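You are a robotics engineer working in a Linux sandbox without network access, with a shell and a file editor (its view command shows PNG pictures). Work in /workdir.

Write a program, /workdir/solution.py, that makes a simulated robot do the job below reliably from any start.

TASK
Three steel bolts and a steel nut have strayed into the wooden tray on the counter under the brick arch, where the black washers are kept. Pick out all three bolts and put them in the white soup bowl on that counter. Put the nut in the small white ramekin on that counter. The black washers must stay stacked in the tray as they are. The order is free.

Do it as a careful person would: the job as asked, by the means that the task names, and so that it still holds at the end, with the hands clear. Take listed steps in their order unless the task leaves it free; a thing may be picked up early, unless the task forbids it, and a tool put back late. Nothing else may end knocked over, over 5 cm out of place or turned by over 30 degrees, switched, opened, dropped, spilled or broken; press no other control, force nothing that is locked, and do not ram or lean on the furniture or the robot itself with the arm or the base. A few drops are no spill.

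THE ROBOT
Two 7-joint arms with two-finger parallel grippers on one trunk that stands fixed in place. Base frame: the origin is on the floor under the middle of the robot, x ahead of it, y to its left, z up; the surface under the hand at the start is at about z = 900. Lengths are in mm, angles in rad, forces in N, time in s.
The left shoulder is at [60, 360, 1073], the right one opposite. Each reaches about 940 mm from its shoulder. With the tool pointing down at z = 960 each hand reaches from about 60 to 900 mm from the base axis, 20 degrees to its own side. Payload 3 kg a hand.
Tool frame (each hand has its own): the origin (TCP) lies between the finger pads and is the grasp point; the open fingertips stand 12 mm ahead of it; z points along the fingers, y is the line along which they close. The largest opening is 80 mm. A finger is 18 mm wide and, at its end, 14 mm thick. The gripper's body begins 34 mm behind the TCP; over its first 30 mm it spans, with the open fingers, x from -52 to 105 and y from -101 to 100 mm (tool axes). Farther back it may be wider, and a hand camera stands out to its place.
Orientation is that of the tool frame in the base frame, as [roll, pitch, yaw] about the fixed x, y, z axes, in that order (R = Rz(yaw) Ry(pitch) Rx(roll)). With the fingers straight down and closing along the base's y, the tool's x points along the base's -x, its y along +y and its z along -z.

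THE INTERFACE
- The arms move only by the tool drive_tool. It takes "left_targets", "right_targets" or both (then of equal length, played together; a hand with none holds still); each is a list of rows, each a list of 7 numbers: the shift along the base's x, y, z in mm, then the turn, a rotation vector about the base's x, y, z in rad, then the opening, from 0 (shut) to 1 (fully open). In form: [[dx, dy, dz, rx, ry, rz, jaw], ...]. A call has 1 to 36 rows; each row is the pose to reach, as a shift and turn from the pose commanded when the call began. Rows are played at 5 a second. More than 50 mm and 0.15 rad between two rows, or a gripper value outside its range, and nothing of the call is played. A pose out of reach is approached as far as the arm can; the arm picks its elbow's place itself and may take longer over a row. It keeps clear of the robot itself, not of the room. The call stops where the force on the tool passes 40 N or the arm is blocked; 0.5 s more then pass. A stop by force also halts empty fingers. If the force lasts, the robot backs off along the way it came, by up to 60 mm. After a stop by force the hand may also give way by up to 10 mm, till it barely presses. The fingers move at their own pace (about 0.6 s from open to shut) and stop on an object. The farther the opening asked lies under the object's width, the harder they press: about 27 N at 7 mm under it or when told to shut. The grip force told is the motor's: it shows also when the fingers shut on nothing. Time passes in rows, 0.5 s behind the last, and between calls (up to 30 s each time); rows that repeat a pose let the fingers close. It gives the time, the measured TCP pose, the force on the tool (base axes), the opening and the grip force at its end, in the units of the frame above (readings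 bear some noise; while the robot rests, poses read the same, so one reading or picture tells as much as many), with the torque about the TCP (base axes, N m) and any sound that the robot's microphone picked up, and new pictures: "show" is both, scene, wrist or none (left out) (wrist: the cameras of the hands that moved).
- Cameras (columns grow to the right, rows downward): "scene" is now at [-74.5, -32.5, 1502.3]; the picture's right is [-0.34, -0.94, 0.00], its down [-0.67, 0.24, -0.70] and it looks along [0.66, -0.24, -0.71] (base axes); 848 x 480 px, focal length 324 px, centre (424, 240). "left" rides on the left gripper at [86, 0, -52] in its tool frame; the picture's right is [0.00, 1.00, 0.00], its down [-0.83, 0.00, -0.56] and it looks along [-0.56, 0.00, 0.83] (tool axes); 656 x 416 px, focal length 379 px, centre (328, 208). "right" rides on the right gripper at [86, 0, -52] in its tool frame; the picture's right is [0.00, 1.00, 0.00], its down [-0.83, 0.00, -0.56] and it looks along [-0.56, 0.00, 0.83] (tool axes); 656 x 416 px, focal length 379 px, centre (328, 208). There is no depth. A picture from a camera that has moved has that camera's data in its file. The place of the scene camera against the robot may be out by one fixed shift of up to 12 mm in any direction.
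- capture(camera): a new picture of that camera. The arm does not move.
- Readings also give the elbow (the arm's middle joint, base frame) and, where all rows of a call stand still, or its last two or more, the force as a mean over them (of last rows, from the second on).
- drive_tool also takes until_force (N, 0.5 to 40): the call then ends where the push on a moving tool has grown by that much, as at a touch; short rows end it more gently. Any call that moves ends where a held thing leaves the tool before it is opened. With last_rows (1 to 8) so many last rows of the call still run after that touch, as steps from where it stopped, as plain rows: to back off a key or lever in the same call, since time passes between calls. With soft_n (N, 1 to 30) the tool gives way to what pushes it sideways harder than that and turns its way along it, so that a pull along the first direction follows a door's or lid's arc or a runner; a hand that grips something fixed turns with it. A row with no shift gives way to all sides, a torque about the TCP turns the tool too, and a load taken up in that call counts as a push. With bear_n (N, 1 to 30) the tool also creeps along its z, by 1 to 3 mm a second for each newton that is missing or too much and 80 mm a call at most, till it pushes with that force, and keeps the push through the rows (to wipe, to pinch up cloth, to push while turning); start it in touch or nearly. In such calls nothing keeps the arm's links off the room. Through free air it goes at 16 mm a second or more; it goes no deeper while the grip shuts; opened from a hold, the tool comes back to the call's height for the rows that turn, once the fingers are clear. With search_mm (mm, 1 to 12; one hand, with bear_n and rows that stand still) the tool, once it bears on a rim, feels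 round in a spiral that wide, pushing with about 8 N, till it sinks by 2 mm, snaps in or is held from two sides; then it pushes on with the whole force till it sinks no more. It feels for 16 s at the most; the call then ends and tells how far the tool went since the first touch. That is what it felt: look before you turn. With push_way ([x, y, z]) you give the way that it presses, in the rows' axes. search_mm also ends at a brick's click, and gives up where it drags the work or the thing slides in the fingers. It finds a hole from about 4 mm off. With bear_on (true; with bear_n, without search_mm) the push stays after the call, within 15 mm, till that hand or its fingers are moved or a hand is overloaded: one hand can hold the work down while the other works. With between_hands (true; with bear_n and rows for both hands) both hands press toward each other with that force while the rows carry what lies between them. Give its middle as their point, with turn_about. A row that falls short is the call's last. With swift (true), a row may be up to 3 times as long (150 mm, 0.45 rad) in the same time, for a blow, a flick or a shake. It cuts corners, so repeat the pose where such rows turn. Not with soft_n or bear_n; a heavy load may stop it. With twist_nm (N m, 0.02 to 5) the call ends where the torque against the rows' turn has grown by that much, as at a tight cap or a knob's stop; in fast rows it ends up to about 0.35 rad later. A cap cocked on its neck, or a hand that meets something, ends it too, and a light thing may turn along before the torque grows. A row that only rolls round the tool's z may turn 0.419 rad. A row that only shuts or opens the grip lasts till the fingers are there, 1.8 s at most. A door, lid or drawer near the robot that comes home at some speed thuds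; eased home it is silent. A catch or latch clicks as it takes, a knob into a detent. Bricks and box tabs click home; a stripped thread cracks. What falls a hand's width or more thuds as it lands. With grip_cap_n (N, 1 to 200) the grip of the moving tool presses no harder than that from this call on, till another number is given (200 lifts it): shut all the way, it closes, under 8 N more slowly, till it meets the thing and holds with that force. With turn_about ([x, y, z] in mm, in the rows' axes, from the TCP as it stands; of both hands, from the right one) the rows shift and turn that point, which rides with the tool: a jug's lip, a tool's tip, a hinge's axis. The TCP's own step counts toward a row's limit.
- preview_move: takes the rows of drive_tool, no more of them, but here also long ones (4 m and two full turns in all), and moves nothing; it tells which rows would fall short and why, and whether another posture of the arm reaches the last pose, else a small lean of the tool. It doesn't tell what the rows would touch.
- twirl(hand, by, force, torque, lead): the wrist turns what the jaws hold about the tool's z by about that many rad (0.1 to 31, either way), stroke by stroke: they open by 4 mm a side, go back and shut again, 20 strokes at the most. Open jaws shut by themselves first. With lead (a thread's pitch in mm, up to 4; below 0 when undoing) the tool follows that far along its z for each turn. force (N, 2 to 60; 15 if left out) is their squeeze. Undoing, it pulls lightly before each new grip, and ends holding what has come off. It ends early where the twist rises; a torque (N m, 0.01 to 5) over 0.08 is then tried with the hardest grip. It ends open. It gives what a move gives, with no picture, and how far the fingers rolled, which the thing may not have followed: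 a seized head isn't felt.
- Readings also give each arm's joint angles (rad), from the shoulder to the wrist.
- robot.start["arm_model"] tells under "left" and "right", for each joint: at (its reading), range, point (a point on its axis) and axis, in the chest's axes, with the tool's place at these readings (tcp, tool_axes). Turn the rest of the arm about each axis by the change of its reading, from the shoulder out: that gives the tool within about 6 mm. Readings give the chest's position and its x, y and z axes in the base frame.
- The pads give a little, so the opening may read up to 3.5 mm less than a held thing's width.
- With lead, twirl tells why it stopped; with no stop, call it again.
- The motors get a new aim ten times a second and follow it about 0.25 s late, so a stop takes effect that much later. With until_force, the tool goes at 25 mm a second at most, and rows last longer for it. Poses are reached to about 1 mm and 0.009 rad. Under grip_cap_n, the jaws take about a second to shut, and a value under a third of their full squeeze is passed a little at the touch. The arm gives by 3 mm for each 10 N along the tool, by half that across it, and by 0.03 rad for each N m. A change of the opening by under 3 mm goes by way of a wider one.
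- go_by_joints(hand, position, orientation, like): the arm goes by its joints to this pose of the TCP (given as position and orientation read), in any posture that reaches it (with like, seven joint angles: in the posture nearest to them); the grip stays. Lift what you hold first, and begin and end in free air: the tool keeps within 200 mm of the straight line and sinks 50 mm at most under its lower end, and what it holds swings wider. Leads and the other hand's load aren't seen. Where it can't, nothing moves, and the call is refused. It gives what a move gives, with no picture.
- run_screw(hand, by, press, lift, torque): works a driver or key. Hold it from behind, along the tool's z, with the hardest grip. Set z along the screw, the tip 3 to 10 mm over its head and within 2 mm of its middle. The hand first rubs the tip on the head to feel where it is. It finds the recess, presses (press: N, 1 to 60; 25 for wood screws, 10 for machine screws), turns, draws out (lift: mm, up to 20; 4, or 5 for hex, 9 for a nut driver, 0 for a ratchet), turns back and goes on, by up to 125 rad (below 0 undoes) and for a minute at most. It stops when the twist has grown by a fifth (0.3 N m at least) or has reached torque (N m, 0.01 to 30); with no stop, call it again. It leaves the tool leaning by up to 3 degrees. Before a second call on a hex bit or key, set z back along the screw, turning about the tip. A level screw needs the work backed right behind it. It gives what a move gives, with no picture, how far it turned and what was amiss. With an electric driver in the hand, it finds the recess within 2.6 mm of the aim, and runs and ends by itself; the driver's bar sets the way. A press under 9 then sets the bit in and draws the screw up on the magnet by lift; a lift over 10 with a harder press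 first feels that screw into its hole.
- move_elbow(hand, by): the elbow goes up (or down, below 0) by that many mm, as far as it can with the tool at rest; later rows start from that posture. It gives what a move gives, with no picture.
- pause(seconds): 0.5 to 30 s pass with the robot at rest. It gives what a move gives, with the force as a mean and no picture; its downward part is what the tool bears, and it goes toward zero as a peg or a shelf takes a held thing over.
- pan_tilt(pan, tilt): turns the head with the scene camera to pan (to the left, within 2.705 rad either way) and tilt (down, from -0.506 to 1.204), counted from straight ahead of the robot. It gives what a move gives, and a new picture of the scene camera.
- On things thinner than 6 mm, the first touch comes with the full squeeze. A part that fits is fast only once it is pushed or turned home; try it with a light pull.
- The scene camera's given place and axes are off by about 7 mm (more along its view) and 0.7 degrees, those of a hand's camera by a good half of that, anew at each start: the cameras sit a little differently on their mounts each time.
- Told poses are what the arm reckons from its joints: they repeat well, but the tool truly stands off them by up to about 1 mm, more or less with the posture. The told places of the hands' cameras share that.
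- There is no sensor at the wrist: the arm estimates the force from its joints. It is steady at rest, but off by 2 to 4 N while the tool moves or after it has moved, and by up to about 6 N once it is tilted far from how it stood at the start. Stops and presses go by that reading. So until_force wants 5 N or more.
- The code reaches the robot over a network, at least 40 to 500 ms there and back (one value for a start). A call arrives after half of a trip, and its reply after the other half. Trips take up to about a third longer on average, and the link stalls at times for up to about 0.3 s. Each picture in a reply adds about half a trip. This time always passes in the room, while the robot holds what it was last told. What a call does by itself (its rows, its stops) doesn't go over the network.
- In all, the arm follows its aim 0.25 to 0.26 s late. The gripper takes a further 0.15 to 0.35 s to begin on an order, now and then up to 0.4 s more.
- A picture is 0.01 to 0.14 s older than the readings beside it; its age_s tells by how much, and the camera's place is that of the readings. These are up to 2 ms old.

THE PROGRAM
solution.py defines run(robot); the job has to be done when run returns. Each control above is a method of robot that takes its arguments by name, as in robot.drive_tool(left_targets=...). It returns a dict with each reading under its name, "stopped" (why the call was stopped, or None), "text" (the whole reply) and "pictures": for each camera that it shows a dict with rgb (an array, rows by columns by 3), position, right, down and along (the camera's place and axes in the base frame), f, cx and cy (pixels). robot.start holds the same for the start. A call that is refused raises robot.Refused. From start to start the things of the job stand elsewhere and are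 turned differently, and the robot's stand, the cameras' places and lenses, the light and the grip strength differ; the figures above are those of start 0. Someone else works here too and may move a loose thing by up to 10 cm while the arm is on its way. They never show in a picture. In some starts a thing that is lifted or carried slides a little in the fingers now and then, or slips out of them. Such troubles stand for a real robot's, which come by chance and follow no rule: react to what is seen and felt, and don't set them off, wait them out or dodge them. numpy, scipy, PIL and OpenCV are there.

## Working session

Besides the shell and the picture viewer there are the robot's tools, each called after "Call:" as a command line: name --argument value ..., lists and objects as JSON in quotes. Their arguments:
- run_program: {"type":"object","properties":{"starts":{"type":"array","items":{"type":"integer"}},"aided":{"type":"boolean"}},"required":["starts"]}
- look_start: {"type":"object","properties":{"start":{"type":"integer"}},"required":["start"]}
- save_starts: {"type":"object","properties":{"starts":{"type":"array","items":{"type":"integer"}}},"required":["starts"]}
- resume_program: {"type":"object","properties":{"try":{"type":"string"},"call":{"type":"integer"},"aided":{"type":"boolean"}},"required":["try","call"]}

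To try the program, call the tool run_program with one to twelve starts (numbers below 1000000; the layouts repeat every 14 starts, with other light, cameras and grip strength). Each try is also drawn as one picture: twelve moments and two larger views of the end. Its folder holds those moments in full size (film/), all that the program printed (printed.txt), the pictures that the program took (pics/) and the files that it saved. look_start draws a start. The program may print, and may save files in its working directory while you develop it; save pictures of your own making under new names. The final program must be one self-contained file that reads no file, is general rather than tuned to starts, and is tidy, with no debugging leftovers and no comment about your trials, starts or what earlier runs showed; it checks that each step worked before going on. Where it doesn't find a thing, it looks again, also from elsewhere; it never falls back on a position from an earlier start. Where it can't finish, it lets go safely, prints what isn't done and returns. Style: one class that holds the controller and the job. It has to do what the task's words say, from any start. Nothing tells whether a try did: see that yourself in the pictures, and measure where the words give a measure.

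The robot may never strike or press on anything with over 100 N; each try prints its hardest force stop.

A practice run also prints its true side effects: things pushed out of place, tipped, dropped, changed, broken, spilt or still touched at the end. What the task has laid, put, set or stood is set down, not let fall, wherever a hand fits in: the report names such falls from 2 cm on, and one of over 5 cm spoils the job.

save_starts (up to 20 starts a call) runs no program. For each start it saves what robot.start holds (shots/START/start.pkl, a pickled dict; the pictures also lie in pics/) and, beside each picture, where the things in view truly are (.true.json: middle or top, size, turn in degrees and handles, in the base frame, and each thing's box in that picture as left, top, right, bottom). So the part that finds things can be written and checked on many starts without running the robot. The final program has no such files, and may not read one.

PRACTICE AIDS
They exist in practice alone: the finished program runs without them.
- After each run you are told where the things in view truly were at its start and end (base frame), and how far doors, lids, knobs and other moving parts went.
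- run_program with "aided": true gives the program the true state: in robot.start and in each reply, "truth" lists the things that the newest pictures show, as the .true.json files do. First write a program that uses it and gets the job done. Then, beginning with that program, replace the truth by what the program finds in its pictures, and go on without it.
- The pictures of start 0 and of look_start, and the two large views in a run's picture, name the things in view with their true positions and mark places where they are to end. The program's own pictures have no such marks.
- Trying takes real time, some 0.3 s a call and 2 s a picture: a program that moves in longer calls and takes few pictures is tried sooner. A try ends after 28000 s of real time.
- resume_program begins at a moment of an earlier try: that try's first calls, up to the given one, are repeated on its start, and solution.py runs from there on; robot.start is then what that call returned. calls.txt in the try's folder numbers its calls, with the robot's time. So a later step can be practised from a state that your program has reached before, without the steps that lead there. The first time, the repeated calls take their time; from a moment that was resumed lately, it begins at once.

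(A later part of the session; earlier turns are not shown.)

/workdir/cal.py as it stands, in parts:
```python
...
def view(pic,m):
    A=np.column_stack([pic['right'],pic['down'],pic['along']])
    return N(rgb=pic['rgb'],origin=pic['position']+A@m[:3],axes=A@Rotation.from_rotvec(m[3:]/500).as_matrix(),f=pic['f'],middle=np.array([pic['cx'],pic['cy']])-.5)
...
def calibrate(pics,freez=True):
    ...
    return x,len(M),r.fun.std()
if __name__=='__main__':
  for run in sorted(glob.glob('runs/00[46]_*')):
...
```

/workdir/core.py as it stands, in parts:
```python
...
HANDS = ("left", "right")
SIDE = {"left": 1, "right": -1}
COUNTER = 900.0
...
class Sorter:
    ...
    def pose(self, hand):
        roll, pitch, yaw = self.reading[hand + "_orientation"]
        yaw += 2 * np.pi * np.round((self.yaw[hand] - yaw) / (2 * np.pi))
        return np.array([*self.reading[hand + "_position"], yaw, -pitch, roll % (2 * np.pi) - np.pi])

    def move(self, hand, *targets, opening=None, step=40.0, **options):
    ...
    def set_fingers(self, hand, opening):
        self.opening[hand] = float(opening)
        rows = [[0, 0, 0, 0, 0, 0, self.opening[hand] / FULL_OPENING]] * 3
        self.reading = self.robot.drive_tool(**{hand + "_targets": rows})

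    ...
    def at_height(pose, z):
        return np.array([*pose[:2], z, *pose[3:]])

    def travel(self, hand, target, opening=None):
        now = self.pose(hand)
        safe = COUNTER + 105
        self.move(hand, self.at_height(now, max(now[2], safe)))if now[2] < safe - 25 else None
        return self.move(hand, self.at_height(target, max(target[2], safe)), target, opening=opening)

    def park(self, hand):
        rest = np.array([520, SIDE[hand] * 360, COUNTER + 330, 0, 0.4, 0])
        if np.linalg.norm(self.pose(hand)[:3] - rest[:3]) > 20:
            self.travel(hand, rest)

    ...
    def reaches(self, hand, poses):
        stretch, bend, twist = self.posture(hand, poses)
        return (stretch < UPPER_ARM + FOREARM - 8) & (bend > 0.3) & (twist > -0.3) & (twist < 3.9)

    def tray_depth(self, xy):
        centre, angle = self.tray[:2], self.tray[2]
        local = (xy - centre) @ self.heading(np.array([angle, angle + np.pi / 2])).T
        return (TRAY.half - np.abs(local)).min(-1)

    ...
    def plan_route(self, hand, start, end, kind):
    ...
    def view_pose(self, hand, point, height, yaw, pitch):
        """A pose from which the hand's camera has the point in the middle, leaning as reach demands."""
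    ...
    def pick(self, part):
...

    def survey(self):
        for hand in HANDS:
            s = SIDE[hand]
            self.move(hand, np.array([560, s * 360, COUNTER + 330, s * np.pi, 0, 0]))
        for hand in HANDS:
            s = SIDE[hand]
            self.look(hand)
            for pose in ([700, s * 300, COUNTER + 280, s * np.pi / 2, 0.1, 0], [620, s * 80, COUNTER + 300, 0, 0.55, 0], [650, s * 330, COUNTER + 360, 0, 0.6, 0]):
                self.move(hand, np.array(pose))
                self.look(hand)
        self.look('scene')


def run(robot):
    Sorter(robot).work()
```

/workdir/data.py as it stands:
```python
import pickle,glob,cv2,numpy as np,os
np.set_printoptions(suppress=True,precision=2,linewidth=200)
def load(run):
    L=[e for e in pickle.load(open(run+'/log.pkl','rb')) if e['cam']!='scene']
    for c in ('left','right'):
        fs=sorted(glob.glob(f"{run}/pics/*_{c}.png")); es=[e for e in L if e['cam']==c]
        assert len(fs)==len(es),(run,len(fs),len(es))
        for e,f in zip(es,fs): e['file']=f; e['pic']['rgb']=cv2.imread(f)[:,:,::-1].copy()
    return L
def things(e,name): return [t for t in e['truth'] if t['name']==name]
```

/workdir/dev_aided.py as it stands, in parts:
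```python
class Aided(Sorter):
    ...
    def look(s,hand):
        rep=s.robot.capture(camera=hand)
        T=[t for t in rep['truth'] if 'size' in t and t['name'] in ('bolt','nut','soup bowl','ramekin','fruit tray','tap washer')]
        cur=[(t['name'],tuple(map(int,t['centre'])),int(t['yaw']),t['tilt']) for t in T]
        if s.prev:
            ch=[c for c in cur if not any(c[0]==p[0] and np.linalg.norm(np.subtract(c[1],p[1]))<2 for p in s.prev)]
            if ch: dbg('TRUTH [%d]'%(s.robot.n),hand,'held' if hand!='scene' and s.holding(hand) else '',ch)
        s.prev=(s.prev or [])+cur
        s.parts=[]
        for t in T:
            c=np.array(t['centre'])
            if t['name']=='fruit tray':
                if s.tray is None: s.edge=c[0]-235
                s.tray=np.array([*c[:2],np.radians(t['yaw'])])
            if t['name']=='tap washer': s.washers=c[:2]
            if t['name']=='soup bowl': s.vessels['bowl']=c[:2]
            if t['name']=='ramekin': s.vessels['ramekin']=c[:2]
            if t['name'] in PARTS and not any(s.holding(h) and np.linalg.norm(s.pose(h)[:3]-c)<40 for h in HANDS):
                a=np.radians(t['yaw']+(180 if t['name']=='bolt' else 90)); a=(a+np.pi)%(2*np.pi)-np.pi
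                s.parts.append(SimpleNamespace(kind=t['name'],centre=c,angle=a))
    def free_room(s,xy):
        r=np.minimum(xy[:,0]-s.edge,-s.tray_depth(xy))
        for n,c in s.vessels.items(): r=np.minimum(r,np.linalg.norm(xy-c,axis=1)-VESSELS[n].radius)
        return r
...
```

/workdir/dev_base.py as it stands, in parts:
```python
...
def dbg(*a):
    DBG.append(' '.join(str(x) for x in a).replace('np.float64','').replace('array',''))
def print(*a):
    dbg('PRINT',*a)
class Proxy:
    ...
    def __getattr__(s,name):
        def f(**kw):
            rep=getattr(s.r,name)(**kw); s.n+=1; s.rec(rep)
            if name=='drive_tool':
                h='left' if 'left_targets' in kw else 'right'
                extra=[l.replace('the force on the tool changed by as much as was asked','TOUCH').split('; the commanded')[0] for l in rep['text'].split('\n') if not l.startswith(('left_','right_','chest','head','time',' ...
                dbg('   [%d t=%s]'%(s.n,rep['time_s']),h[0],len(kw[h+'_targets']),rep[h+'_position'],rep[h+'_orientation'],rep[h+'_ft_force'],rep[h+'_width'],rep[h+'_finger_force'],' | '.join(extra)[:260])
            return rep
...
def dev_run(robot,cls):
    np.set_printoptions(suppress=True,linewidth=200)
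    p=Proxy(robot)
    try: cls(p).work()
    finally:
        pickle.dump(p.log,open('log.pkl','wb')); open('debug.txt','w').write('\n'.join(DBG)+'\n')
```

```bash
cd /workdir && cat > vis.py <<'E'
from cal import *
def views(run):
    L=load(run); f=run.replace('runs/','dbg/')+'.cal'
    if not os.path.exists(f): pickle.dump(calibrate([(e['cam'],e['pic']) for e in L[:10]],False)[0],open(f,'wb'))
    x=pickle.load(open(f,'rb')); out=[]
    for e in L:
        v=view(e['pic'],x[:6] if e['cam']=='left' else x[6:12]); v.e=e; w=e['reading'][e['cam']+'_width']
        v.held=4<w<70 and e['reading'][e['cam']+'_finger_force']>10
        m=np.ones(v.rgb.shape[:2],np.uint8)
        R=Rotation.from_euler('xyz',e['reading'][e['cam']+'_orientation']).as_matrix(); P=np.array(e['reading'][e['cam']+'_position'])
        for s in (-1,1):
            pts=np.array([(xx,s*(w/2+y),z) for xx in (-11,11) for y,z in ((-2,13),(16,13),(16,-5),(-2,-30),(29,-22),(29,-34))])
            cv2.fillConvexPoly(m,cv2.convexHull(proj(v,P+pts@R.T).round().astype(np.int32)),0)
        v.clear=m; out.append(v)
    return out
def proj(v,X):
    d=(X-v.origin)@v.axes
    return v.middle+v.f*d[...,:2]/np.maximum(d[...,2:],1)
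def grid(lo,hi,step):
    return np.stack(np.meshgrid(np.arange(lo[0],hi[0],step),np.arange(lo[1],hi[1],step),indexing='ij'),-1).astype('f4')
def ortho(v,xy,z):
    px=proj(v,np.dstack([xy,np.broadcast_to(z,xy.shape[:2])])).astype('f4')
    return cv2.remap(v.rgb.astype('f4'),px,None,cv2.INTER_LINEAR,borderMode=cv2.BORDER_REPLICATE),cv2.remap(v.clear,px,None,cv2.INTER_NEAREST)>0
def save(f,im): cv2.imwrite('dbg/'+f,np.clip(im,0,255).astype('u1')[...,::-1] if im.ndim==3 else np.clip(im,0,255).astype('u1'))
if __name__=='__main__':
    V=views('runs/006_start2'); G=grid((420,-700),(1080,520),1.)
    O=[ortho(v,G,900) for v in V[:10]]
    S=np.array([np.where(m[...,None],i,np.nan) for i,m in O])
    top=np.nan_to_num(np.nanmedian(S,0))[::-1,::-1]
    low=np.hstack([v.rgb*(.5+.5*v.clear[...,None]) for v in (V[10],V[13])])[250:,:1220]
    save('a.png',np.vstack([top,low]))
E
python3 vis.py 2>/dev/null
```

```text
(no output)
```

View /workdir/dbg/a.png

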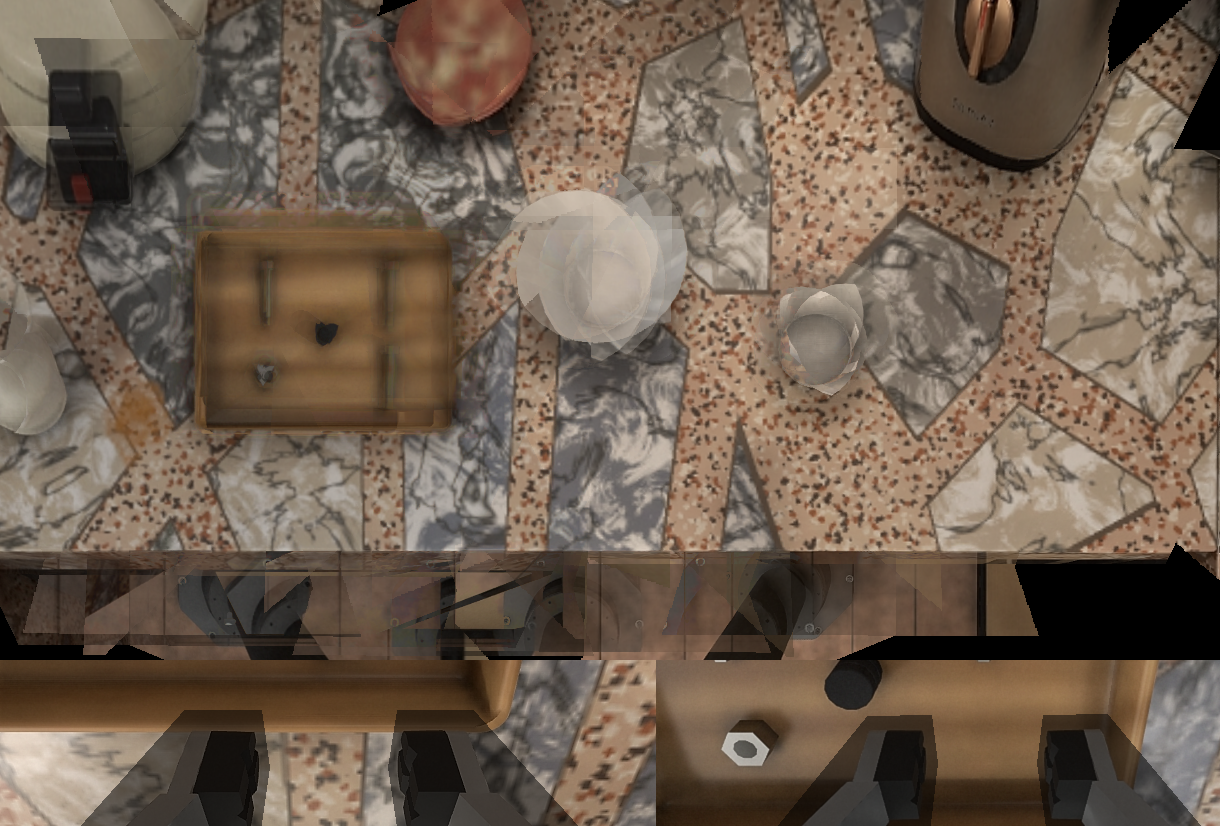

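```bash
cd /workdir && python3 - <<'E'
s=open('core.py').read()
a=s.index("    def survey("); b=s.index("def run(robot)")
s=s[:a]+'''    def survey(self):
        for hand, x, y, z, yaw, pitch in (("left", 680, 330, 300, 1.57, 0.15), ("right", 680, -470, 300, -1.57, 0.15),
                                          ("right", 650, -80, 360, 0, 0.6), ("right", 650, -450, 360, -0.15, 0.6),
                                          ("left", 620, -20, 330, -0.3, 0.55), ("left", 650, 200, 360, 0, 0.6)):
            self.move(hand, np.array([x, y, COUNTER + z, yaw, pitch, 0]))
            self.look(hand)


'''+s[b:]
s=s.replace("np.array([520, SIDE[hand] * 360, COUNTER + 330, 0, 0.4, 0])","np.array([520, SIDE[hand] * 540, COUNTER + 360, SIDE[hand] * 0.5, 0.2, 0])")
open('core.py','w').write(s)
E
sed -i 's/c\[0\]-235/c[0]-213/' dev_aided.py
cat > dev_t.py <<'E'
class T(Aided):
    def work(s):
        rng=np.random.default_rng(int(s.reading['left_position'][0]*10))
        s.survey()
        def shots(h,c,heights):
            s.park(HANDS[h=='left'])
            for z in heights:
                az=np.arctan2(c[1]-SIDE[h]*360,c[0]-60)
                p=s.view_pose(h,np.array([*(c[:2]+rng.uniform(-1,1,2)*(z-60)*.45),905]),COUNTER+z,az+SIDE[h]*rng.uniform(0,1.3),rng.uniform(.1,.5))
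                if p is not None:
                    s.travel(h,p,rng.choice([36,80])); s.look(h)
        s.park('right'); s.travel('left',s.view_pose('left',np.array([*s.tray[:2],910]),COUNTER+210,0,.5)); s.look('left')
        todo=list(s.parts); rng.shuffle(todo)
        for part in todo:
            g=s.pick(part)
            if not g: continue
            h,load,_=g
            now=s.at_height(s.pose(h),978); s.move(h,now,step=15)
            mode=rng.choice(['free','free','free','near','vessel','wall'])
            for k in range(3000):
                xy=np.array([rng.uniform(s.edge+80,s.edge+360),rng.uniform(-520,s.tray[1]+90)])
                az=np.arctan2(xy[1]-SIDE[h]*360,xy[0]-60)
                p=np.array([*xy,978,az+SIDE[h]*rng.uniform(0,1.6),.1,0])
                room=s.free_room(xy[None])[0]; d=s.tray_depth(xy)
                if k==2000: mode='free'
                ok={'free':room>30,'near':0<room<25,'vessel':room<-25 and d<0,'wall':0<d<35}[mode]
                if ok and s.reaches(h,p): break
            s.move(h,s.plan_route(h,now,p,part.kind),p,step=30); s.look(h)
            dbg('DROP',part.kind,mode,p.round(1))
            s.set_fingers(h,36)
            shots(h,p[:3],(170,90,110))
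        for h in HANDS:
            s.park(HANDS[h=='left']); s.travel(h,np.array([650,-250 if h=='right' else 50,1180,0,.55,0]),80); s.look(h)
def run(robot): dev_run(robot,T)
E
cat core.py dev_base.py dev_aided.py dev_t.py > solution.py
```

```text
(no output)
```

Call:
run_program --starts '[10,11,12,13,14,15,18,22]' --aided true

```text
start 10: the program ran to its end; ended at 182 s after 94 calls; force stops 0; side effects: bolt was dropped, not set down; bolt was dropped, not set down; bolt was dropped, not set down; bolt was let fall 6 cm into its place; bolt was let fall 6 cm into its place; bolt was let fall 7 cm into its place; picture: runs/007_start10/film.png
truly, at the start (base frame, mm): bolt middle [832.0, 155.0, 912.0], turned 180.0 degrees; soup bowl middle [853.0, -208.0, 924.0], turned 98.0 degrees; bolt middle [752.0, 35.0, 912.0], turned 180.0 degrees; bolt middle [832.0, 35.0, 912.0], turned 180.0 degrees; nut middle [752.0, 155.0, 911.0], turned 180.0 degrees; ramekin middle [829.0, -484.0, 925.0], turned -138.0 degrees; tap washer middle [792.0, 95.0, 909.0], turned 180.0 degrees; tap washer middle [792.0, 95.0, 915.0], turned 180.0 degrees; tap washer middle [792.0, 95.0, 921.0], turned 180.0 degrees; batter jug middle [709.0, 402.0, 955.0], turned 150.0 degrees; fruit tray middle [792.0, 95.0, 917.0], turned 180.0 degrees
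truly, at the end (base frame, mm): bolt middle [692.0, -83.0, 906.0], turned -128.0 degrees; soup bowl middle [853.0, -208.0, 924.0], turned 98.0 degrees; bolt middle [714.0, -188.0, 906.0], turned 112.0 degrees; bolt middle [653.0, -374.0, 906.0], turned 113.0 degrees; nut middle [675.0, -44.0, 910.0], turned 88.0 degrees; ramekin middle [829.0, -484.0, 925.0], turned -138.0 degrees; tap washer middle [792.0, 95.0, 909.0], turned 180.0 degrees; tap washer middle [792.0, 95.0, 915.0], turned 180.0 degrees; tap washer middle [792.0, 95.0, 921.0], turned 180.0 degrees; batter jug middle [709.0, 402.0, 955.0], turned 150.0 degrees
truly, parts that move: wafer iron switch turns from -11 (shut) to 11 (open) degrees: -11 at the start, -11 to -11 on the way, -11 at the end; wafer iron lid turns from 0 (shut) to 92 (open) degrees: -0 at the start, -0 to -0 on the way, -0 at the end; blender dial turns from 0 (shut) to 100 (open) degrees: 0 at the start, 0 to 0 on the way, 0 at the end; air fryer heat knob turns from 0 (shut) to 150 (open) degrees: 0 at the start, 0 to 0 on the way, 0 at the end

start 11: the program ran to its end; ended at 152 s after 92 calls; force stops 0; side effects: bolt was let fall 4 cm into its place; bolt was let fall 3 cm into its place; bolt was let fall 4 cm into its place; picture: runs/007_start11/film.png
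truly, at the start (base frame, mm): bolt middle [782.0, 205.0, 912.0], turned 180.0 degrees; soup bowl middle [669.0, -116.0, 924.0], turned 70.0 degrees; bolt middle [702.0, 85.0, 912.0], turned 180.0 degrees; bolt middle [782.0, 85.0, 912.0], turned 180.0 degrees; nut middle [702.0, 205.0, 911.0], turned 180.0 degrees; ramekin middle [660.0, -542.0, 925.0], turned -94.0 degrees; tap washer middle [742.0, 145.0, 909.0], turned 180.0 degrees; tap washer middle [742.0, 145.0, 915.0], turned 180.0 degrees; tap washer middle [742.0, 145.0, 921.0], turned 180.0 degrees; fruit tray middle [742.0, 145.0, 917.0], turned 180.0 degrees; batter jug middle [659.0, 452.0, 955.0], turned 150.0 degrees; blender dial middle [920.0, -493.0, 987.0], turned to 0.0 degrees (shut 0.0, open 100.0)
truly, at the end (base frame, mm): bolt middle [793.0, 45.0, 912.0], turned -155.0 degrees; soup bowl middle [669.0, -116.0, 924.0], turned 70.0 degrees; bolt middle [677.0, 72.0, 927.0], turned -161.0 degrees; bolt middle [702.0, 40.0, 912.0], turned -159.0 degrees; nut middle [710.0, 16.0, 940.0], turned 128.0 degrees; ramekin middle [660.0, -542.0, 925.0], turned -94.0 degrees; tap washer middle [742.0, 145.0, 909.0], turned 180.0 degrees; tap washer middle [742.0, 145.0, 915.0], turned 180.0 degrees; tap washer middle [742.0, 145.0, 921.0], turned 180.0 degrees; batter jug middle [659.0, 452.0, 955.0], turned 150.0 degrees; blender dial middle [920.0, -493.0, 987.0], turned to 0.0 degrees (shut 0.0, open 100.0)
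truly, parts that move: blender dial turns from 0 (shut) to 100 (open) degrees: 0 at the start, 0 to 0 on the way, 0 at the end; wafer iron switch turns from -11 (shut) to 11 (open) degrees: -11 at the start, -11 to -11 on the way, -11 at the end; wafer iron lid turns from 0 (shut) to 92 (open) degrees: -0 at the start, -0 to -0 on the way, -0 at the end; air fryer heat knob turns from 0 (shut) to 150 (open) degrees: 0 at the start, 0 to 0 on the way, 0 at the end; air fryer timer turns from 0 (shut) to 240 (open) degrees: 0 at the start, 0 to 0 on the way, 0 at the end

start 12: the program ran to its end; ended at 194 s after 87 calls; force stops 0; side effects: bolt was dropped, not set down; bolt was dropped, not set down; bolt was let fall 5 cm into its place; bolt was let fall 6 cm into its place; bolt was let fall 6 cm into its place; picture: runs/007_start12/film.png
truly, at the start (base frame, mm): bolt middle [782.0, 155.0, 912.0], turned 180.0 degrees; soup bowl middle [757.0, -188.0, 924.0], turned -87.0 degrees; bolt middle [702.0, 35.0, 912.0], turned 180.0 degrees; bolt middle [782.0, 35.0, 912.0], turned 180.0 degrees; nut middle [702.0, 155.0, 911.0], turned -180.0 degrees; ramekin middle [572.0, -224.0, 925.0], turned -172.0 degrees; tap washer middle [742.0, 95.0, 909.0], turned -180.0 degrees; tap washer middle [742.0, 95.0, 915.0], turned 180.0 degrees; tap washer middle [742.0, 95.0, 921.0], turned 180.0 degrees; batter jug middle [659.0, 402.0, 955.0], turned 150.0 degrees; wafer iron switch middle [860.0, 332.0, 927.0], turned to -11.0 degrees (shut -11.0, open 11.0); fruit tray middle [742.0, 95.0, 917.0], turned -180.0 degrees
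truly, at the end (base frame, mm): bolt middle [615.0, -72.0, 906.0], turned 162.0 degrees; soup bowl middle [757.0, -188.0, 924.0], turned -87.0 degrees; bolt middle [645.0, -429.0, 906.0], turned 43.0 degrees; bolt middle [816.0, -301.0, 906.0], turned 153.0 degrees; nut middle [676.0, 87.0, 911.0], turned 166.0 degrees; ramekin middle [572.0, -224.0, 925.0], turned -172.0 degrees; tap washer middle [742.0, 95.0, 921.0], turned 180.0 degrees; batter jug middle [659.0, 402.0, 955.0], turned 150.0 degrees; blender dial middle [920.0, -542.0, 987.0], turned to 0.0 degrees (shut 0.0, open 100.0); fruit tray middle [742.0, 95.0, 917.0], turned 180.0 degrees
truly, parts that move: wafer iron switch turns from -11 (shut) to 11 (open) degrees: -11 at the start, -11 to -11 on the way, -11 at the end; wafer iron lid turns from 0 (shut) to 92 (open) degrees: -0 at the start, -0 to -0 on the way, -0 at the end; blender dial turns from 0 (shut) to 100 (open) degrees: 0 at the start, 0 to 0 on the way, 0 at the end; air fryer heat knob turns from 0 (shut) to 150 (open) degrees: 0 at the start, 0 to 0 on the way, 0 at the end

start 13: the program ran to its end; ended at 155 s after 92 calls; force stops 0; side effects: bolt was dropped, not set down; bolt was dropped, not set down; bolt was let fall 5 cm into its place; bolt was let fall 6 cm into its place; picture: runs/007_start13/film.png
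truly, at the start (base frame, mm): bolt middle [782.0, 155.0, 912.0], turned 180.0 degrees; soup bowl middle [612.0, -156.0, 924.0], turned -12.0 degrees; bolt middle [702.0, 35.0, 912.0], turned 180.0 degrees; bolt middle [782.0, 35.0, 912.0], turned 180.0 degrees; nut middle [702.0, 155.0, 911.0], turned 180.0 degrees; ramekin middle [623.0, -404.0, 925.0], turned 130.0 degrees; tap washer middle [742.0, 95.0, 909.0], turned 180.0 degrees; tap washer middle [742.0, 95.0, 915.0], turned 180.0 degrees; tap washer middle [742.0, 95.0, 921.0], turned 180.0 degrees; batter jug middle [659.0, 402.0, 955.0], turned 150.0 degrees; fruit tray middle [742.0, 95.0, 917.0], turned 180.0 degrees; wafer iron switch middle [860.0, 332.0, 927.0], turned to -11.0 degrees (shut -11.0, open 11.0); wafer iron lid middle [986.0, 320.0, 977.0], turned to -0.0 degrees (shut 0.0, open 92.0)
truly, at the end (base frame, mm): bolt middle [667.0, -71.0, 906.0], turned -145.0 degrees; soup bowl middle [612.0, -156.0, 924.0], turned -12.0 degrees; bolt middle [614.0, 103.0, 906.0], turned -47.0 degrees; bolt middle [612.0, 17.0, 906.0], turned -132.0 degrees; nut middle [743.0, 18.0, 916.0], turned 67.0 degrees; ramekin middle [623.0, -404.0, 925.0], turned 130.0 degrees; tap washer middle [742.0, 95.0, 921.0], turned 180.0 degrees; batter jug middle [659.0, 402.0, 955.0], turned 150.0 degrees; blender dial middle [920.0, -543.0, 987.0], turned to 0.0 degrees (shut 0.0, open 100.0); fruit tray middle [742.0, 95.0, 917.0], turned 180.0 degrees
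truly, parts that move: wafer iron switch turns from -11 (shut) to 11 (open) degrees: -11 at the start, -11 to -11 on the way, -11 at the end; wafer iron lid turns from 0 (shut) to 92 (open) degrees: -0 at the start, -0 to -0 on the way, -0 at the end; air fryer heat knob turns from 0 (shut) to 150 (open) degrees: 0 at the start, 0 to 0 on the way, 0 at the end; blender dial turns from 0 (shut) to 100 (open) degrees: 0 at the start, 0 to 0 on the way, 0 at the end

start 14: the program ran to its end; ended at 150 s after 85 calls; force stops 0; side effects: bolt was dropped, not set down; bolt was dropped, not set down; bolt was let fall 6 cm into its place; bolt was let fall 3 cm into its place; bolt was let fall 6 cm into its place; picture: runs/007_start14/film.png
truly, at the start (base frame, mm): bolt middle [782.0, 155.0, 912.0], turned 180.0 degrees; soup bowl middle [782.0, -218.0, 924.0], turned 160.0 degrees; bolt middle [702.0, 35.0, 912.0], turned 180.0 degrees; bolt middle [782.0, 35.0, 912.0], turned 180.0 degrees; nut middle [702.0, 155.0, 911.0], turned -180.0 degrees; ramekin middle [786.0, -386.0, 925.0], turned 95.0 degrees; tap washer middle [742.0, 95.0, 909.0], turned -180.0 degrees; tap washer middle [742.0, 95.0, 915.0], turned 180.0 degrees; tap washer middle [742.0, 95.0, 921.0], turned 180.0 degrees; batter jug middle [659.0, 402.0, 955.0], turned 150.0 degrees; fruit tray middle [742.0, 95.0, 917.0], turned -180.0 degrees
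truly, at the end (base frame, mm): bolt middle [904.0, 198.0, 906.0], turned 42.0 degrees; soup bowl middle [782.0, -218.0, 924.0], turned 160.0 degrees; bolt middle [660.0, 171.0, 934.0], turned 180.0 degrees; bolt middle [773.0, -219.0, 911.0], turned 154.0 degrees; nut middle [724.0, 202.0, 911.0], turned 180.0 degrees; ramekin middle [786.0, -386.0, 925.0], turned 95.0 degrees; tap washer middle [742.0, 95.0, 921.0], turned -180.0 degrees; batter jug middle [659.0, 402.0, 955.0], turned 150.0 degrees; blender dial middle [920.0, -542.0, 987.0], turned to 0.0 degrees (shut 0.0, open 100.0); fruit tray middle [742.0, 95.0, 917.0], turned -180.0 degrees
truly, parts that move: wafer iron switch turns from -11 (shut) to 11 (open) degrees: -11 at the start, -11 to -11 on the way, -11 at the end; wafer iron lid turns from 0 (shut) to 92 (open) degrees: -0 at the start, -0 to -0 on the way, -0 at the end; blender dial turns from 0 (shut) to 100 (open) degrees: 0 at the start, 0 to 0 on the way, 0 at the end

start 15: the program ran to its end; ended at 174 s after 96 calls; force stops 0; side effects: bolt was dropped, not set down; bolt was let fall 4 cm into its place; bolt was let fall 3 cm into its place; bolt was let fall 5 cm into its place; picture: runs/007_start15/film.png
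truly, at the start (base frame, mm): bolt middle [832.0, 155.0, 912.0], turned 180.0 degrees; soup bowl middle [878.0, -280.0, 924.0], turned 24.0 degrees; bolt middle [752.0, 35.0, 912.0], turned 180.0 degrees; bolt middle [832.0, 35.0, 912.0], turned 180.0 degrees; nut middle [752.0, 155.0, 911.0], turned -180.0 degrees; ramekin middle [807.0, -481.0, 925.0], turned 60.0 degrees; tap washer middle [792.0, 95.0, 909.0], turned -180.0 degrees; tap washer middle [792.0, 95.0, 915.0], turned 180.0 degrees; tap washer middle [792.0, 95.0, 921.0], turned 180.0 degrees; batter jug middle [709.0, 402.0, 955.0], turned 150.0 degrees; fruit tray middle [792.0, 95.0, 917.0], turned -180.0 degrees; wafer iron switch middle [910.0, 332.0, 927.0], turned to -11.0 degrees (shut -11.0, open 11.0)
truly, at the end (base frame, mm): bolt middle [676.0, -70.0, 906.0], turned -140.0 degrees; soup bowl middle [878.0, -280.0, 924.0], turned 24.0 degrees; bolt middle [721.0, 38.0, 928.0], turned -155.0 degrees; bolt middle [876.0, -274.0, 911.0], turned 166.0 degrees; nut middle [621.0, -165.0, 905.0], turned 60.0 degrees; ramekin middle [807.0, -481.0, 925.0], turned 60.0 degrees; tap washer middle [792.0, 95.0, 909.0], turned 180.0 degrees; tap washer middle [792.0, 95.0, 915.0], turned 180.0 degrees; tap washer middle [792.0, 95.0, 921.0], turned 180.0 degrees; batter jug middle [709.0, 402.0, 955.0], turned 150.0 degrees
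truly, parts that move: wafer iron switch turns from -11 (shut) to 11 (open) degrees: -11 at the start, -11 to -11 on the way, -11 at the end; wafer iron lid turns from 0 (shut) to 92 (open) degrees: -0 at the start, -0 to -0 on the way, -0 at the end; blender dial turns from 0 (shut) to 100 (open) degrees: 0 at the start, 0 to 0 on the way, 0 at the end

start 18: the program ran to its end; ended at 159 s after 92 calls; force stops 0; side effects: bolt was dropped, not set down; bolt was dropped, not set down; bolt was let fall 6 cm into its place; bolt was let fall 4 cm into its place; bolt was let fall 6 cm into its place; picture: runs/007_start18/film.png
truly, at the start (base frame, mm): bolt middle [832.0, 155.0, 912.0], turned 180.0 degrees; soup bowl middle [642.0, -182.0, 924.0], turned -89.0 degrees; bolt middle [752.0, 35.0, 912.0], turned 180.0 degrees; bolt middle [832.0, 35.0, 912.0], turned 180.0 degrees; nut middle [752.0, 155.0, 911.0], turned 180.0 degrees; ramekin middle [847.0, -207.0, 925.0], turned 12.0 degrees; tap washer middle [792.0, 95.0, 909.0], turned 180.0 degrees; tap washer middle [792.0, 95.0, 915.0], turned 180.0 degrees; tap washer middle [792.0, 95.0, 921.0], turned 180.0 degrees; batter jug middle [709.0, 402.0, 955.0], turned 150.0 degrees; fruit tray middle [792.0, 95.0, 917.0], turned 180.0 degrees; wafer iron switch middle [910.0, 332.0, 927.0], turned to -11.0 degrees (shut -11.0, open 11.0)
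truly, at the end (base frame, mm): bolt middle [654.0, -39.0, 906.0], turned 8.0 degrees; soup bowl middle [642.0, -182.0, 924.0], turned -89.0 degrees; bolt middle [716.0, 51.0, 930.0], turned 166.0 degrees; bolt middle [639.0, -201.0, 911.0], turned 174.0 degrees; nut middle [831.0, -114.0, 905.0], turned -133.0 degrees; ramekin middle [847.0, -207.0, 925.0], turned 12.0 degrees; tap washer middle [792.0, 95.0, 909.0], turned 180.0 degrees; tap washer middle [792.0, 95.0, 915.0], turned 180.0 degrees; tap washer middle [792.0, 95.0, 921.0], turned 180.0 degrees; batter jug middle [709.0, 402.0, 955.0], turned 150.0 degrees
truly, parts that move: wafer iron switch turns from -11 (shut) to 11 (open) degrees: -11 at the start, -11 to -11 on the way, -11 at the end; wafer iron lid turns from 0 (shut) to 92 (open) degrees: -0 at the start, -0 to -0 on the way, -0 at the end; blender dial turns from 0 (shut) to 100 (open) degrees: 0 at the start, 0 to 0 on the way, 0 at the end; air fryer heat knob turns from 0 (shut) to 150 (open) degrees: 0 at the start, 0 to 0 on the way, 0 at the end

start 22: the program ran to its end; ended at 176 s after 83 calls; force stops 0; side effects: bolt was dropped, not set down; bolt was dropped, not set down; bolt was let fall 6 cm into its place; bolt was let fall 6 cm into its place; picture: runs/007_start22/film.png
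truly, at the start (base frame, mm): bolt middle [732.0, 205.0, 912.0], turned 180.0 degrees; soup bowl middle [657.0, -87.0, 924.0], turned -4.0 degrees; bolt middle [652.0, 85.0, 912.0], turned 180.0 degrees; bolt middle [732.0, 85.0, 912.0], turned 180.0 degrees; nut middle [652.0, 205.0, 911.0], turned -180.0 degrees; ramekin middle [601.0, -291.0, 925.0], turned -64.0 degrees; tap washer middle [692.0, 145.0, 909.0], turned -180.0 degrees; tap washer middle [692.0, 145.0, 915.0], turned 180.0 degrees; tap washer middle [692.0, 145.0, 921.0], turned 180.0 degrees; batter jug middle [609.0, 452.0, 955.0], turned 150.0 degrees; fruit tray middle [692.0, 145.0, 917.0], turned -180.0 degrees; blender dial middle [870.0, -492.0, 987.0], turned to 0.0 degrees (shut 0.0, open 100.0); wafer iron switch middle [810.0, 382.0, 927.0], turned to -11.0 degrees (shut -11.0, open 11.0); blender jug middle [959.0, -557.0, 1160.0], turned -68.0 degrees
truly, at the end (base frame, mm): bolt middle [677.0, 173.0, 912.0], turned 170.0 degrees; soup bowl middle [657.0, -87.0, 924.0], turned -4.0 degrees; bolt middle [538.0, 142.0, 906.0], turned 161.0 degrees; bolt middle [568.0, -200.0, 906.0], turned 168.0 degrees; nut middle [583.0, 91.0, 905.0], turned 92.0 degrees; ramekin middle [601.0, -291.0, 925.0], turned -64.0 degrees; tap washer middle [692.0, 145.0, 909.0], turned 180.0 degrees; tap washer middle [692.0, 145.0, 915.0], turned -180.0 degrees; tap washer middle [692.0, 145.0, 921.0], turned -180.0 degrees; batter jug middle [609.0, 452.0, 955.0], turned 150.0 degrees; blender dial middle [870.0, -492.0, 987.0], turned to 0.0 degrees (shut 0.0, open 100.0); blender lid middle [950.0, -535.0, 1267.0], turned -118.0 degrees; blender jug middle [959.0, -557.0, 1160.0], turned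 -68.0 degrees
truly, parts that move: blender dial turns from 0 (shut) to 100 (open) degrees: 0 at the start, 0 to 0 on the way, 0 at the end; wafer iron switch turns from -11 (shut) to 11 (open) degrees: -11 at the start, -11 to -11 on the way, -11 at the end; wafer iron lid turns from 0 (shut) to 92 (open) degrees: -0 at the start, -0 to -0 on the way, -0 at the end; air fryer heat knob turns from 0 (shut) to 150 (open) degrees: 0 at the start, 0 to 0 on the way, 0 at the end; air fryer timer turns from 0 (shut) to 240 (open) degrees: 0 at the start, 0 to 0 on the way, 0 at the end
```

```bash
cd /workdir && grep -h -E "TRUTH|DROP|PRINT" runs/007_start14/debug.txt | cut -c1-130; grep -E "TRUTH.*(bowl|ramekin|tray)|PRINT" runs/007*/debug.txt | cut -c9-150
cat > rim.py <<'E'
from vis import *
def edges(rgb,sigma=1.,floor=.02):
    L=np.log(cv2.GaussianBlur(rgb,(0,0),sigma)+8)
    g=cv2.Sobel(L,cv2.CV_32F,0,1,scale=1/8)+1j*cv2.Sobel(L,cv2.CV_32F,1,0,scale=1/8)
    return (g*g).mean(-1)/((np.abs(g)**2).mean(-1)+floor**2)
def corr(a,k): return cv2.filter2D(a.astype('f4'),-1,k.astype('f4'),borderType=cv2.BORDER_CONSTANT)
def share(val,seen,k): 
    vis=corr(seen,np.abs(k)); s=corr(val.real*seen,k.real)
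    if np.iscomplexobj(k): s+=corr(val.imag*seen,k.imag)
    return s/(vis+1e-2*np.abs(k).sum()), vis/np.abs(k).sum()
STEP=1.5
G=grid((380,-800),(1100,620),STEP)
def rim_score(v,R,z):
    rgb,seen=ortho(v,G,z); seen=cv2.erode(seen.astype('u1'),np.ones((3,3)))>0
    e=edges(rgb,.7)
    n=int(R/STEP)+4; k=(np.mgrid[-n:n+1,-n:n+1]*STEP); k=k[0]+1j*k[1]; r=np.abs(k)
    ring=np.exp(-.5*((r-R)/1.)**2)*np.exp(2j*np.angle(k))
    s,vis=share(e,seen,ring)
    L=np.log(cv2.GaussianBlur(rgb,(0,0),1)+8)
    plain=(1-np.abs(edges(rgb,.7,.04)))*(np.abs(L[...,0]-L[...,2]-.1)<.3)
    p,_=share(plain,seen,1.*(r<R-4))
    return s,p,vis
if __name__=='__main__':
  out=[]
  for run in sorted(glob.glob('runs/00[467]_*')):
    for v in views(run):
        for k,(name,R,z) in enumerate((('soup bowl',79.5,948),('ramekin',49.5,950))):
            T=things(v.e,name)
            s,p,vis=rim_score(v,R,z); c=np.array(T[0]['centre'][:2]) if T else np.zeros(2)
            d=np.linalg.norm(G-c,axis=-1); tot=s*p*(vis>.35)
            i=np.unravel_index(np.argmax(np.where(d<6,s,-1)),d.shape); j=np.unravel_index(np.argmax(np.where(d>10,tot,-1)),d.shape)
            out.append([int(run.split('start')[1]),v.e['n'],k,d[i],s[i],p[i],vis[i],s[j],p[j],vis[j],*G[j]])
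  np.save('dbg/rim.npy',out)
E
time python3 rim.py; python3 - <<'E'
import numpy as np
np.set_printoptions(suppress=True,precision=2,linewidth=200)
o=np.load('/workdir/dbg/rim.npy')
for k in (0,1):
    a=o[o[:,2]==k]; t=a[a[:,6]>.4]; print(k,len(a),len(t),'err',np.percentile(t[:,3],[50,95,100]),'s',np.percentile(t[:,4],[0,5,50]),'p',np.percentile(t[:,5],[0,5,50]))
    print(t[np.argsort(t[:,4]*t[:,5])[:4]]); print(a[np.argsort(-a[:,7]*a[:,8])[:6]])
E
```

```text
PRINT The grip missed the nut; looking again.
TRUTH [27] right  [('nut', (724, 203, 911), 180, 0)]
TRUTH [35] right held [('bolt', (644, 166, 969), 177, 13)]
DROP bolt wall [647.8 166.1 978.   -0.1   0.1   0. ]
TRUTH [39] right  [('bolt', (660, 172, 934), 180, 71)]
TRUTH [53] right held [('bolt', (802, -203, 971), -179, 8)]
DROP bolt vessel [ 811.2 -202.5  978.     0.     0.1    0. ]
TRUTH [57] right  [('bolt', (773, -219, 911), 154, 120)]
TRUTH [72] left held [('bolt', (833, 175, 971), -138, 10)]
DROP bolt wall [836.3 178.  978.    0.7   0.1   0. ]
TRUTH [76] left  [('bolt', (904, 198, 906), 42, 120)]
_start12/debug.txt:PRINT The grip missed the nut; looking again.
_start14/debug.txt:PRINT The grip missed the nut; looking again.
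_start22/debug.txt:PRINT The grip missed the bolt; looking again.
0 489 180 err [2.24 5.11 5.7 ] s [0.42 0.5  0.77] p [0.69 0.73 0.89]
[[   7.    105.      0.      0.5     0.42    0.77    0.66    0.27    0.52    0.35  632.   -117.5 ]
 [   2.     65.      0.      3.2     0.43    0.75    0.56    0.35    0.58    0.68  764.    -48.5 ]
 [   7.     45.      0.      1.58    0.43    0.81    0.52    0.35    0.8     0.42  716.   -189.5 ]
 [   6.    117.      0.      1.12    0.51    0.69    0.73    0.31    0.66    0.54  834.5  -209.  ]]
[[   1.      0.      0.      5.7     0.9     0.92    0.42    0.69    0.92    0.36 1070.    308.5 ]
 [   7.      0.      0.      5.      0.68    0.92    0.42    0.65    0.92    0.36  978.5   320.5 ]
 [   9.      0.      0.      5.41    0.77    0.91    0.43    0.65    0.89    0.43  908.   -186.5 ]
 [   8.      5.      0.      5.59    0.93    0.8     0.46    0.58    0.95    0.39  944.    344.5 ]
 [   7.      9.      0.      4.      0.      0.      0.      0.57    0.94    0.36  939.5   305.5 ]
 [  11.      0.      0.      3.91    0.85    0.88    1.      0.64    0.81    0.57  951.5  -512.  ]]
1 489 101 err [1.58 3.64 4.74] s [0.56 0.61 0.83] p [0.32 0.41 0.56]
[[   9.     96.      1.      1.12    0.68    0.32    0.56    0.6     0.33    0.51  651.5  -323.  ]
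 [   8.    100.      1.      0.71    0.57    0.44    1.      0.49    0.44    0.85  590.   -279.5 ]
 [   3.    102.      1.      2.      0.67    0.39    1.      0.61    0.61    0.36  663.5  -192.5 ]
 [   1.     93.      1.      1.12    0.66    0.4     0.55    0.59    0.41    0.5   797.   -485.  ]]
[[  11.      0.      1.      2.5     0.87    0.62    0.66    0.71    0.88    0.38  941.   -477.5 ]
 [  22.      0.      1.      2.83    0.85    0.57    1.      0.61    0.91    0.45  864.5  -515.  ]
 [  10.     62.      1.      5.02    0.      0.      0.      0.58    0.92    0.36  819.5  -207.5 ]
 [  12.     12.      1.      1.5     0.     -0.      0.      0.62    0.86    0.48  764.   -155.  ]
 [  18.     12.      1.      5.32    0.     -0.      0.      0.59    0.89    0.47  660.5  -152.  ]
 [   6.      7.      1.      4.72    0.      0.      0.      0.6     0.87    0.45  807.5  -182.  ]]
real	3m43.921s
user	4m2.585s
sys	0m7.496s
```

```bash
cd /workdir && cat > t1.py <<'E'
from rim import *
acc={}
ims={0:[],1:[],2:[]}
for run in ['runs/006_start2','runs/006_start8','runs/007_start12','runs/007_start18']:
    for v in views(run):
        for k,(name,R,z0) in enumerate((('soup bowl',80,948),('ramekin',50,950),('fruit tray',130,935))):
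            T=things(v.e,name)
            if not T: continue
            c=np.array(T[0]['centre'][:2]); g=grid(c-R-15,c+R+15,.5)
            rgb,seen=ortho(v,g,z0)
            if seen.mean()<.6: continue
            if len(ims[k])<8 and np.random.rand()<.4: ims[k].append(cv2.resize(rgb*seen[...,None],(180,180),interpolation=cv2.INTER_AREA))
            d=(g-c)@[1,1j]
            for z in range(z0-6,z0+4,1):
                rgb,seen=ortho(v,g,z); e=edges(rgb,1,.03)
                if k<2: val=(e*np.exp(-2j*np.angle(d))).real; r=np.abs(d)-R
                else:
                    a,b=abs(d.real)-95,abs(d.imag)-130; r=np.maximum(a,b); val=e.real*np.sign(a-b)
                acc.setdefault((k,z),[]).append([val[seen&(abs(r-q)<.5)].mean() for q in range(-13,4)])
print(list(range(-13,4)))
for k in range(3):
    A={z:np.mean(a,0) for (kk,z),a in acc.items() if kk==k}; zb=max(A,key=lambda z:A[z].max()); print(k,zb,A[zb],[round(float(A[z].max()),2) for z in A])
n=min(map(len,ims.values())); save('a.png',np.vstack([np.hstack(ims[k][:n]) for k in ims]))
E
python3 t1.py
```

```text
[-13, -12, -11, -10, -9, -8, -7, -6, -5, -4, -3, -2, -1, 0, 1, 2, 3]
0 945 [-0.   -0.    0.   -0.   -0.   -0.   -0.    0.    0.02  0.05  0.17  0.38  0.59  0.7   0.44  0.16  0.04] [0.49, 0.59, 0.68, 0.7, 0.63, 0.58, 0.49, 0.43, 0.36, 0.31]
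1 947 [0.1  0.09 0.09 0.13 0.26 0.44 0.45 0.28 0.15 0.12 0.17 0.35 0.54 0.6  0.41 0.16 0.05] [0.46, 0.51, 0.56, 0.6, 0.59, 0.58, 0.53, 0.46, 0.4, 0.36]
2 934 [0.17 0.17 0.17 0.2  0.24 0.29 0.42 0.61 0.63 0.51 0.44 0.48 0.53 0.49 0.3  0.18 0.12] [0.47, 0.48, 0.51, 0.53, 0.59, 0.63, 0.62, 0.59, 0.56, 0.55]
```

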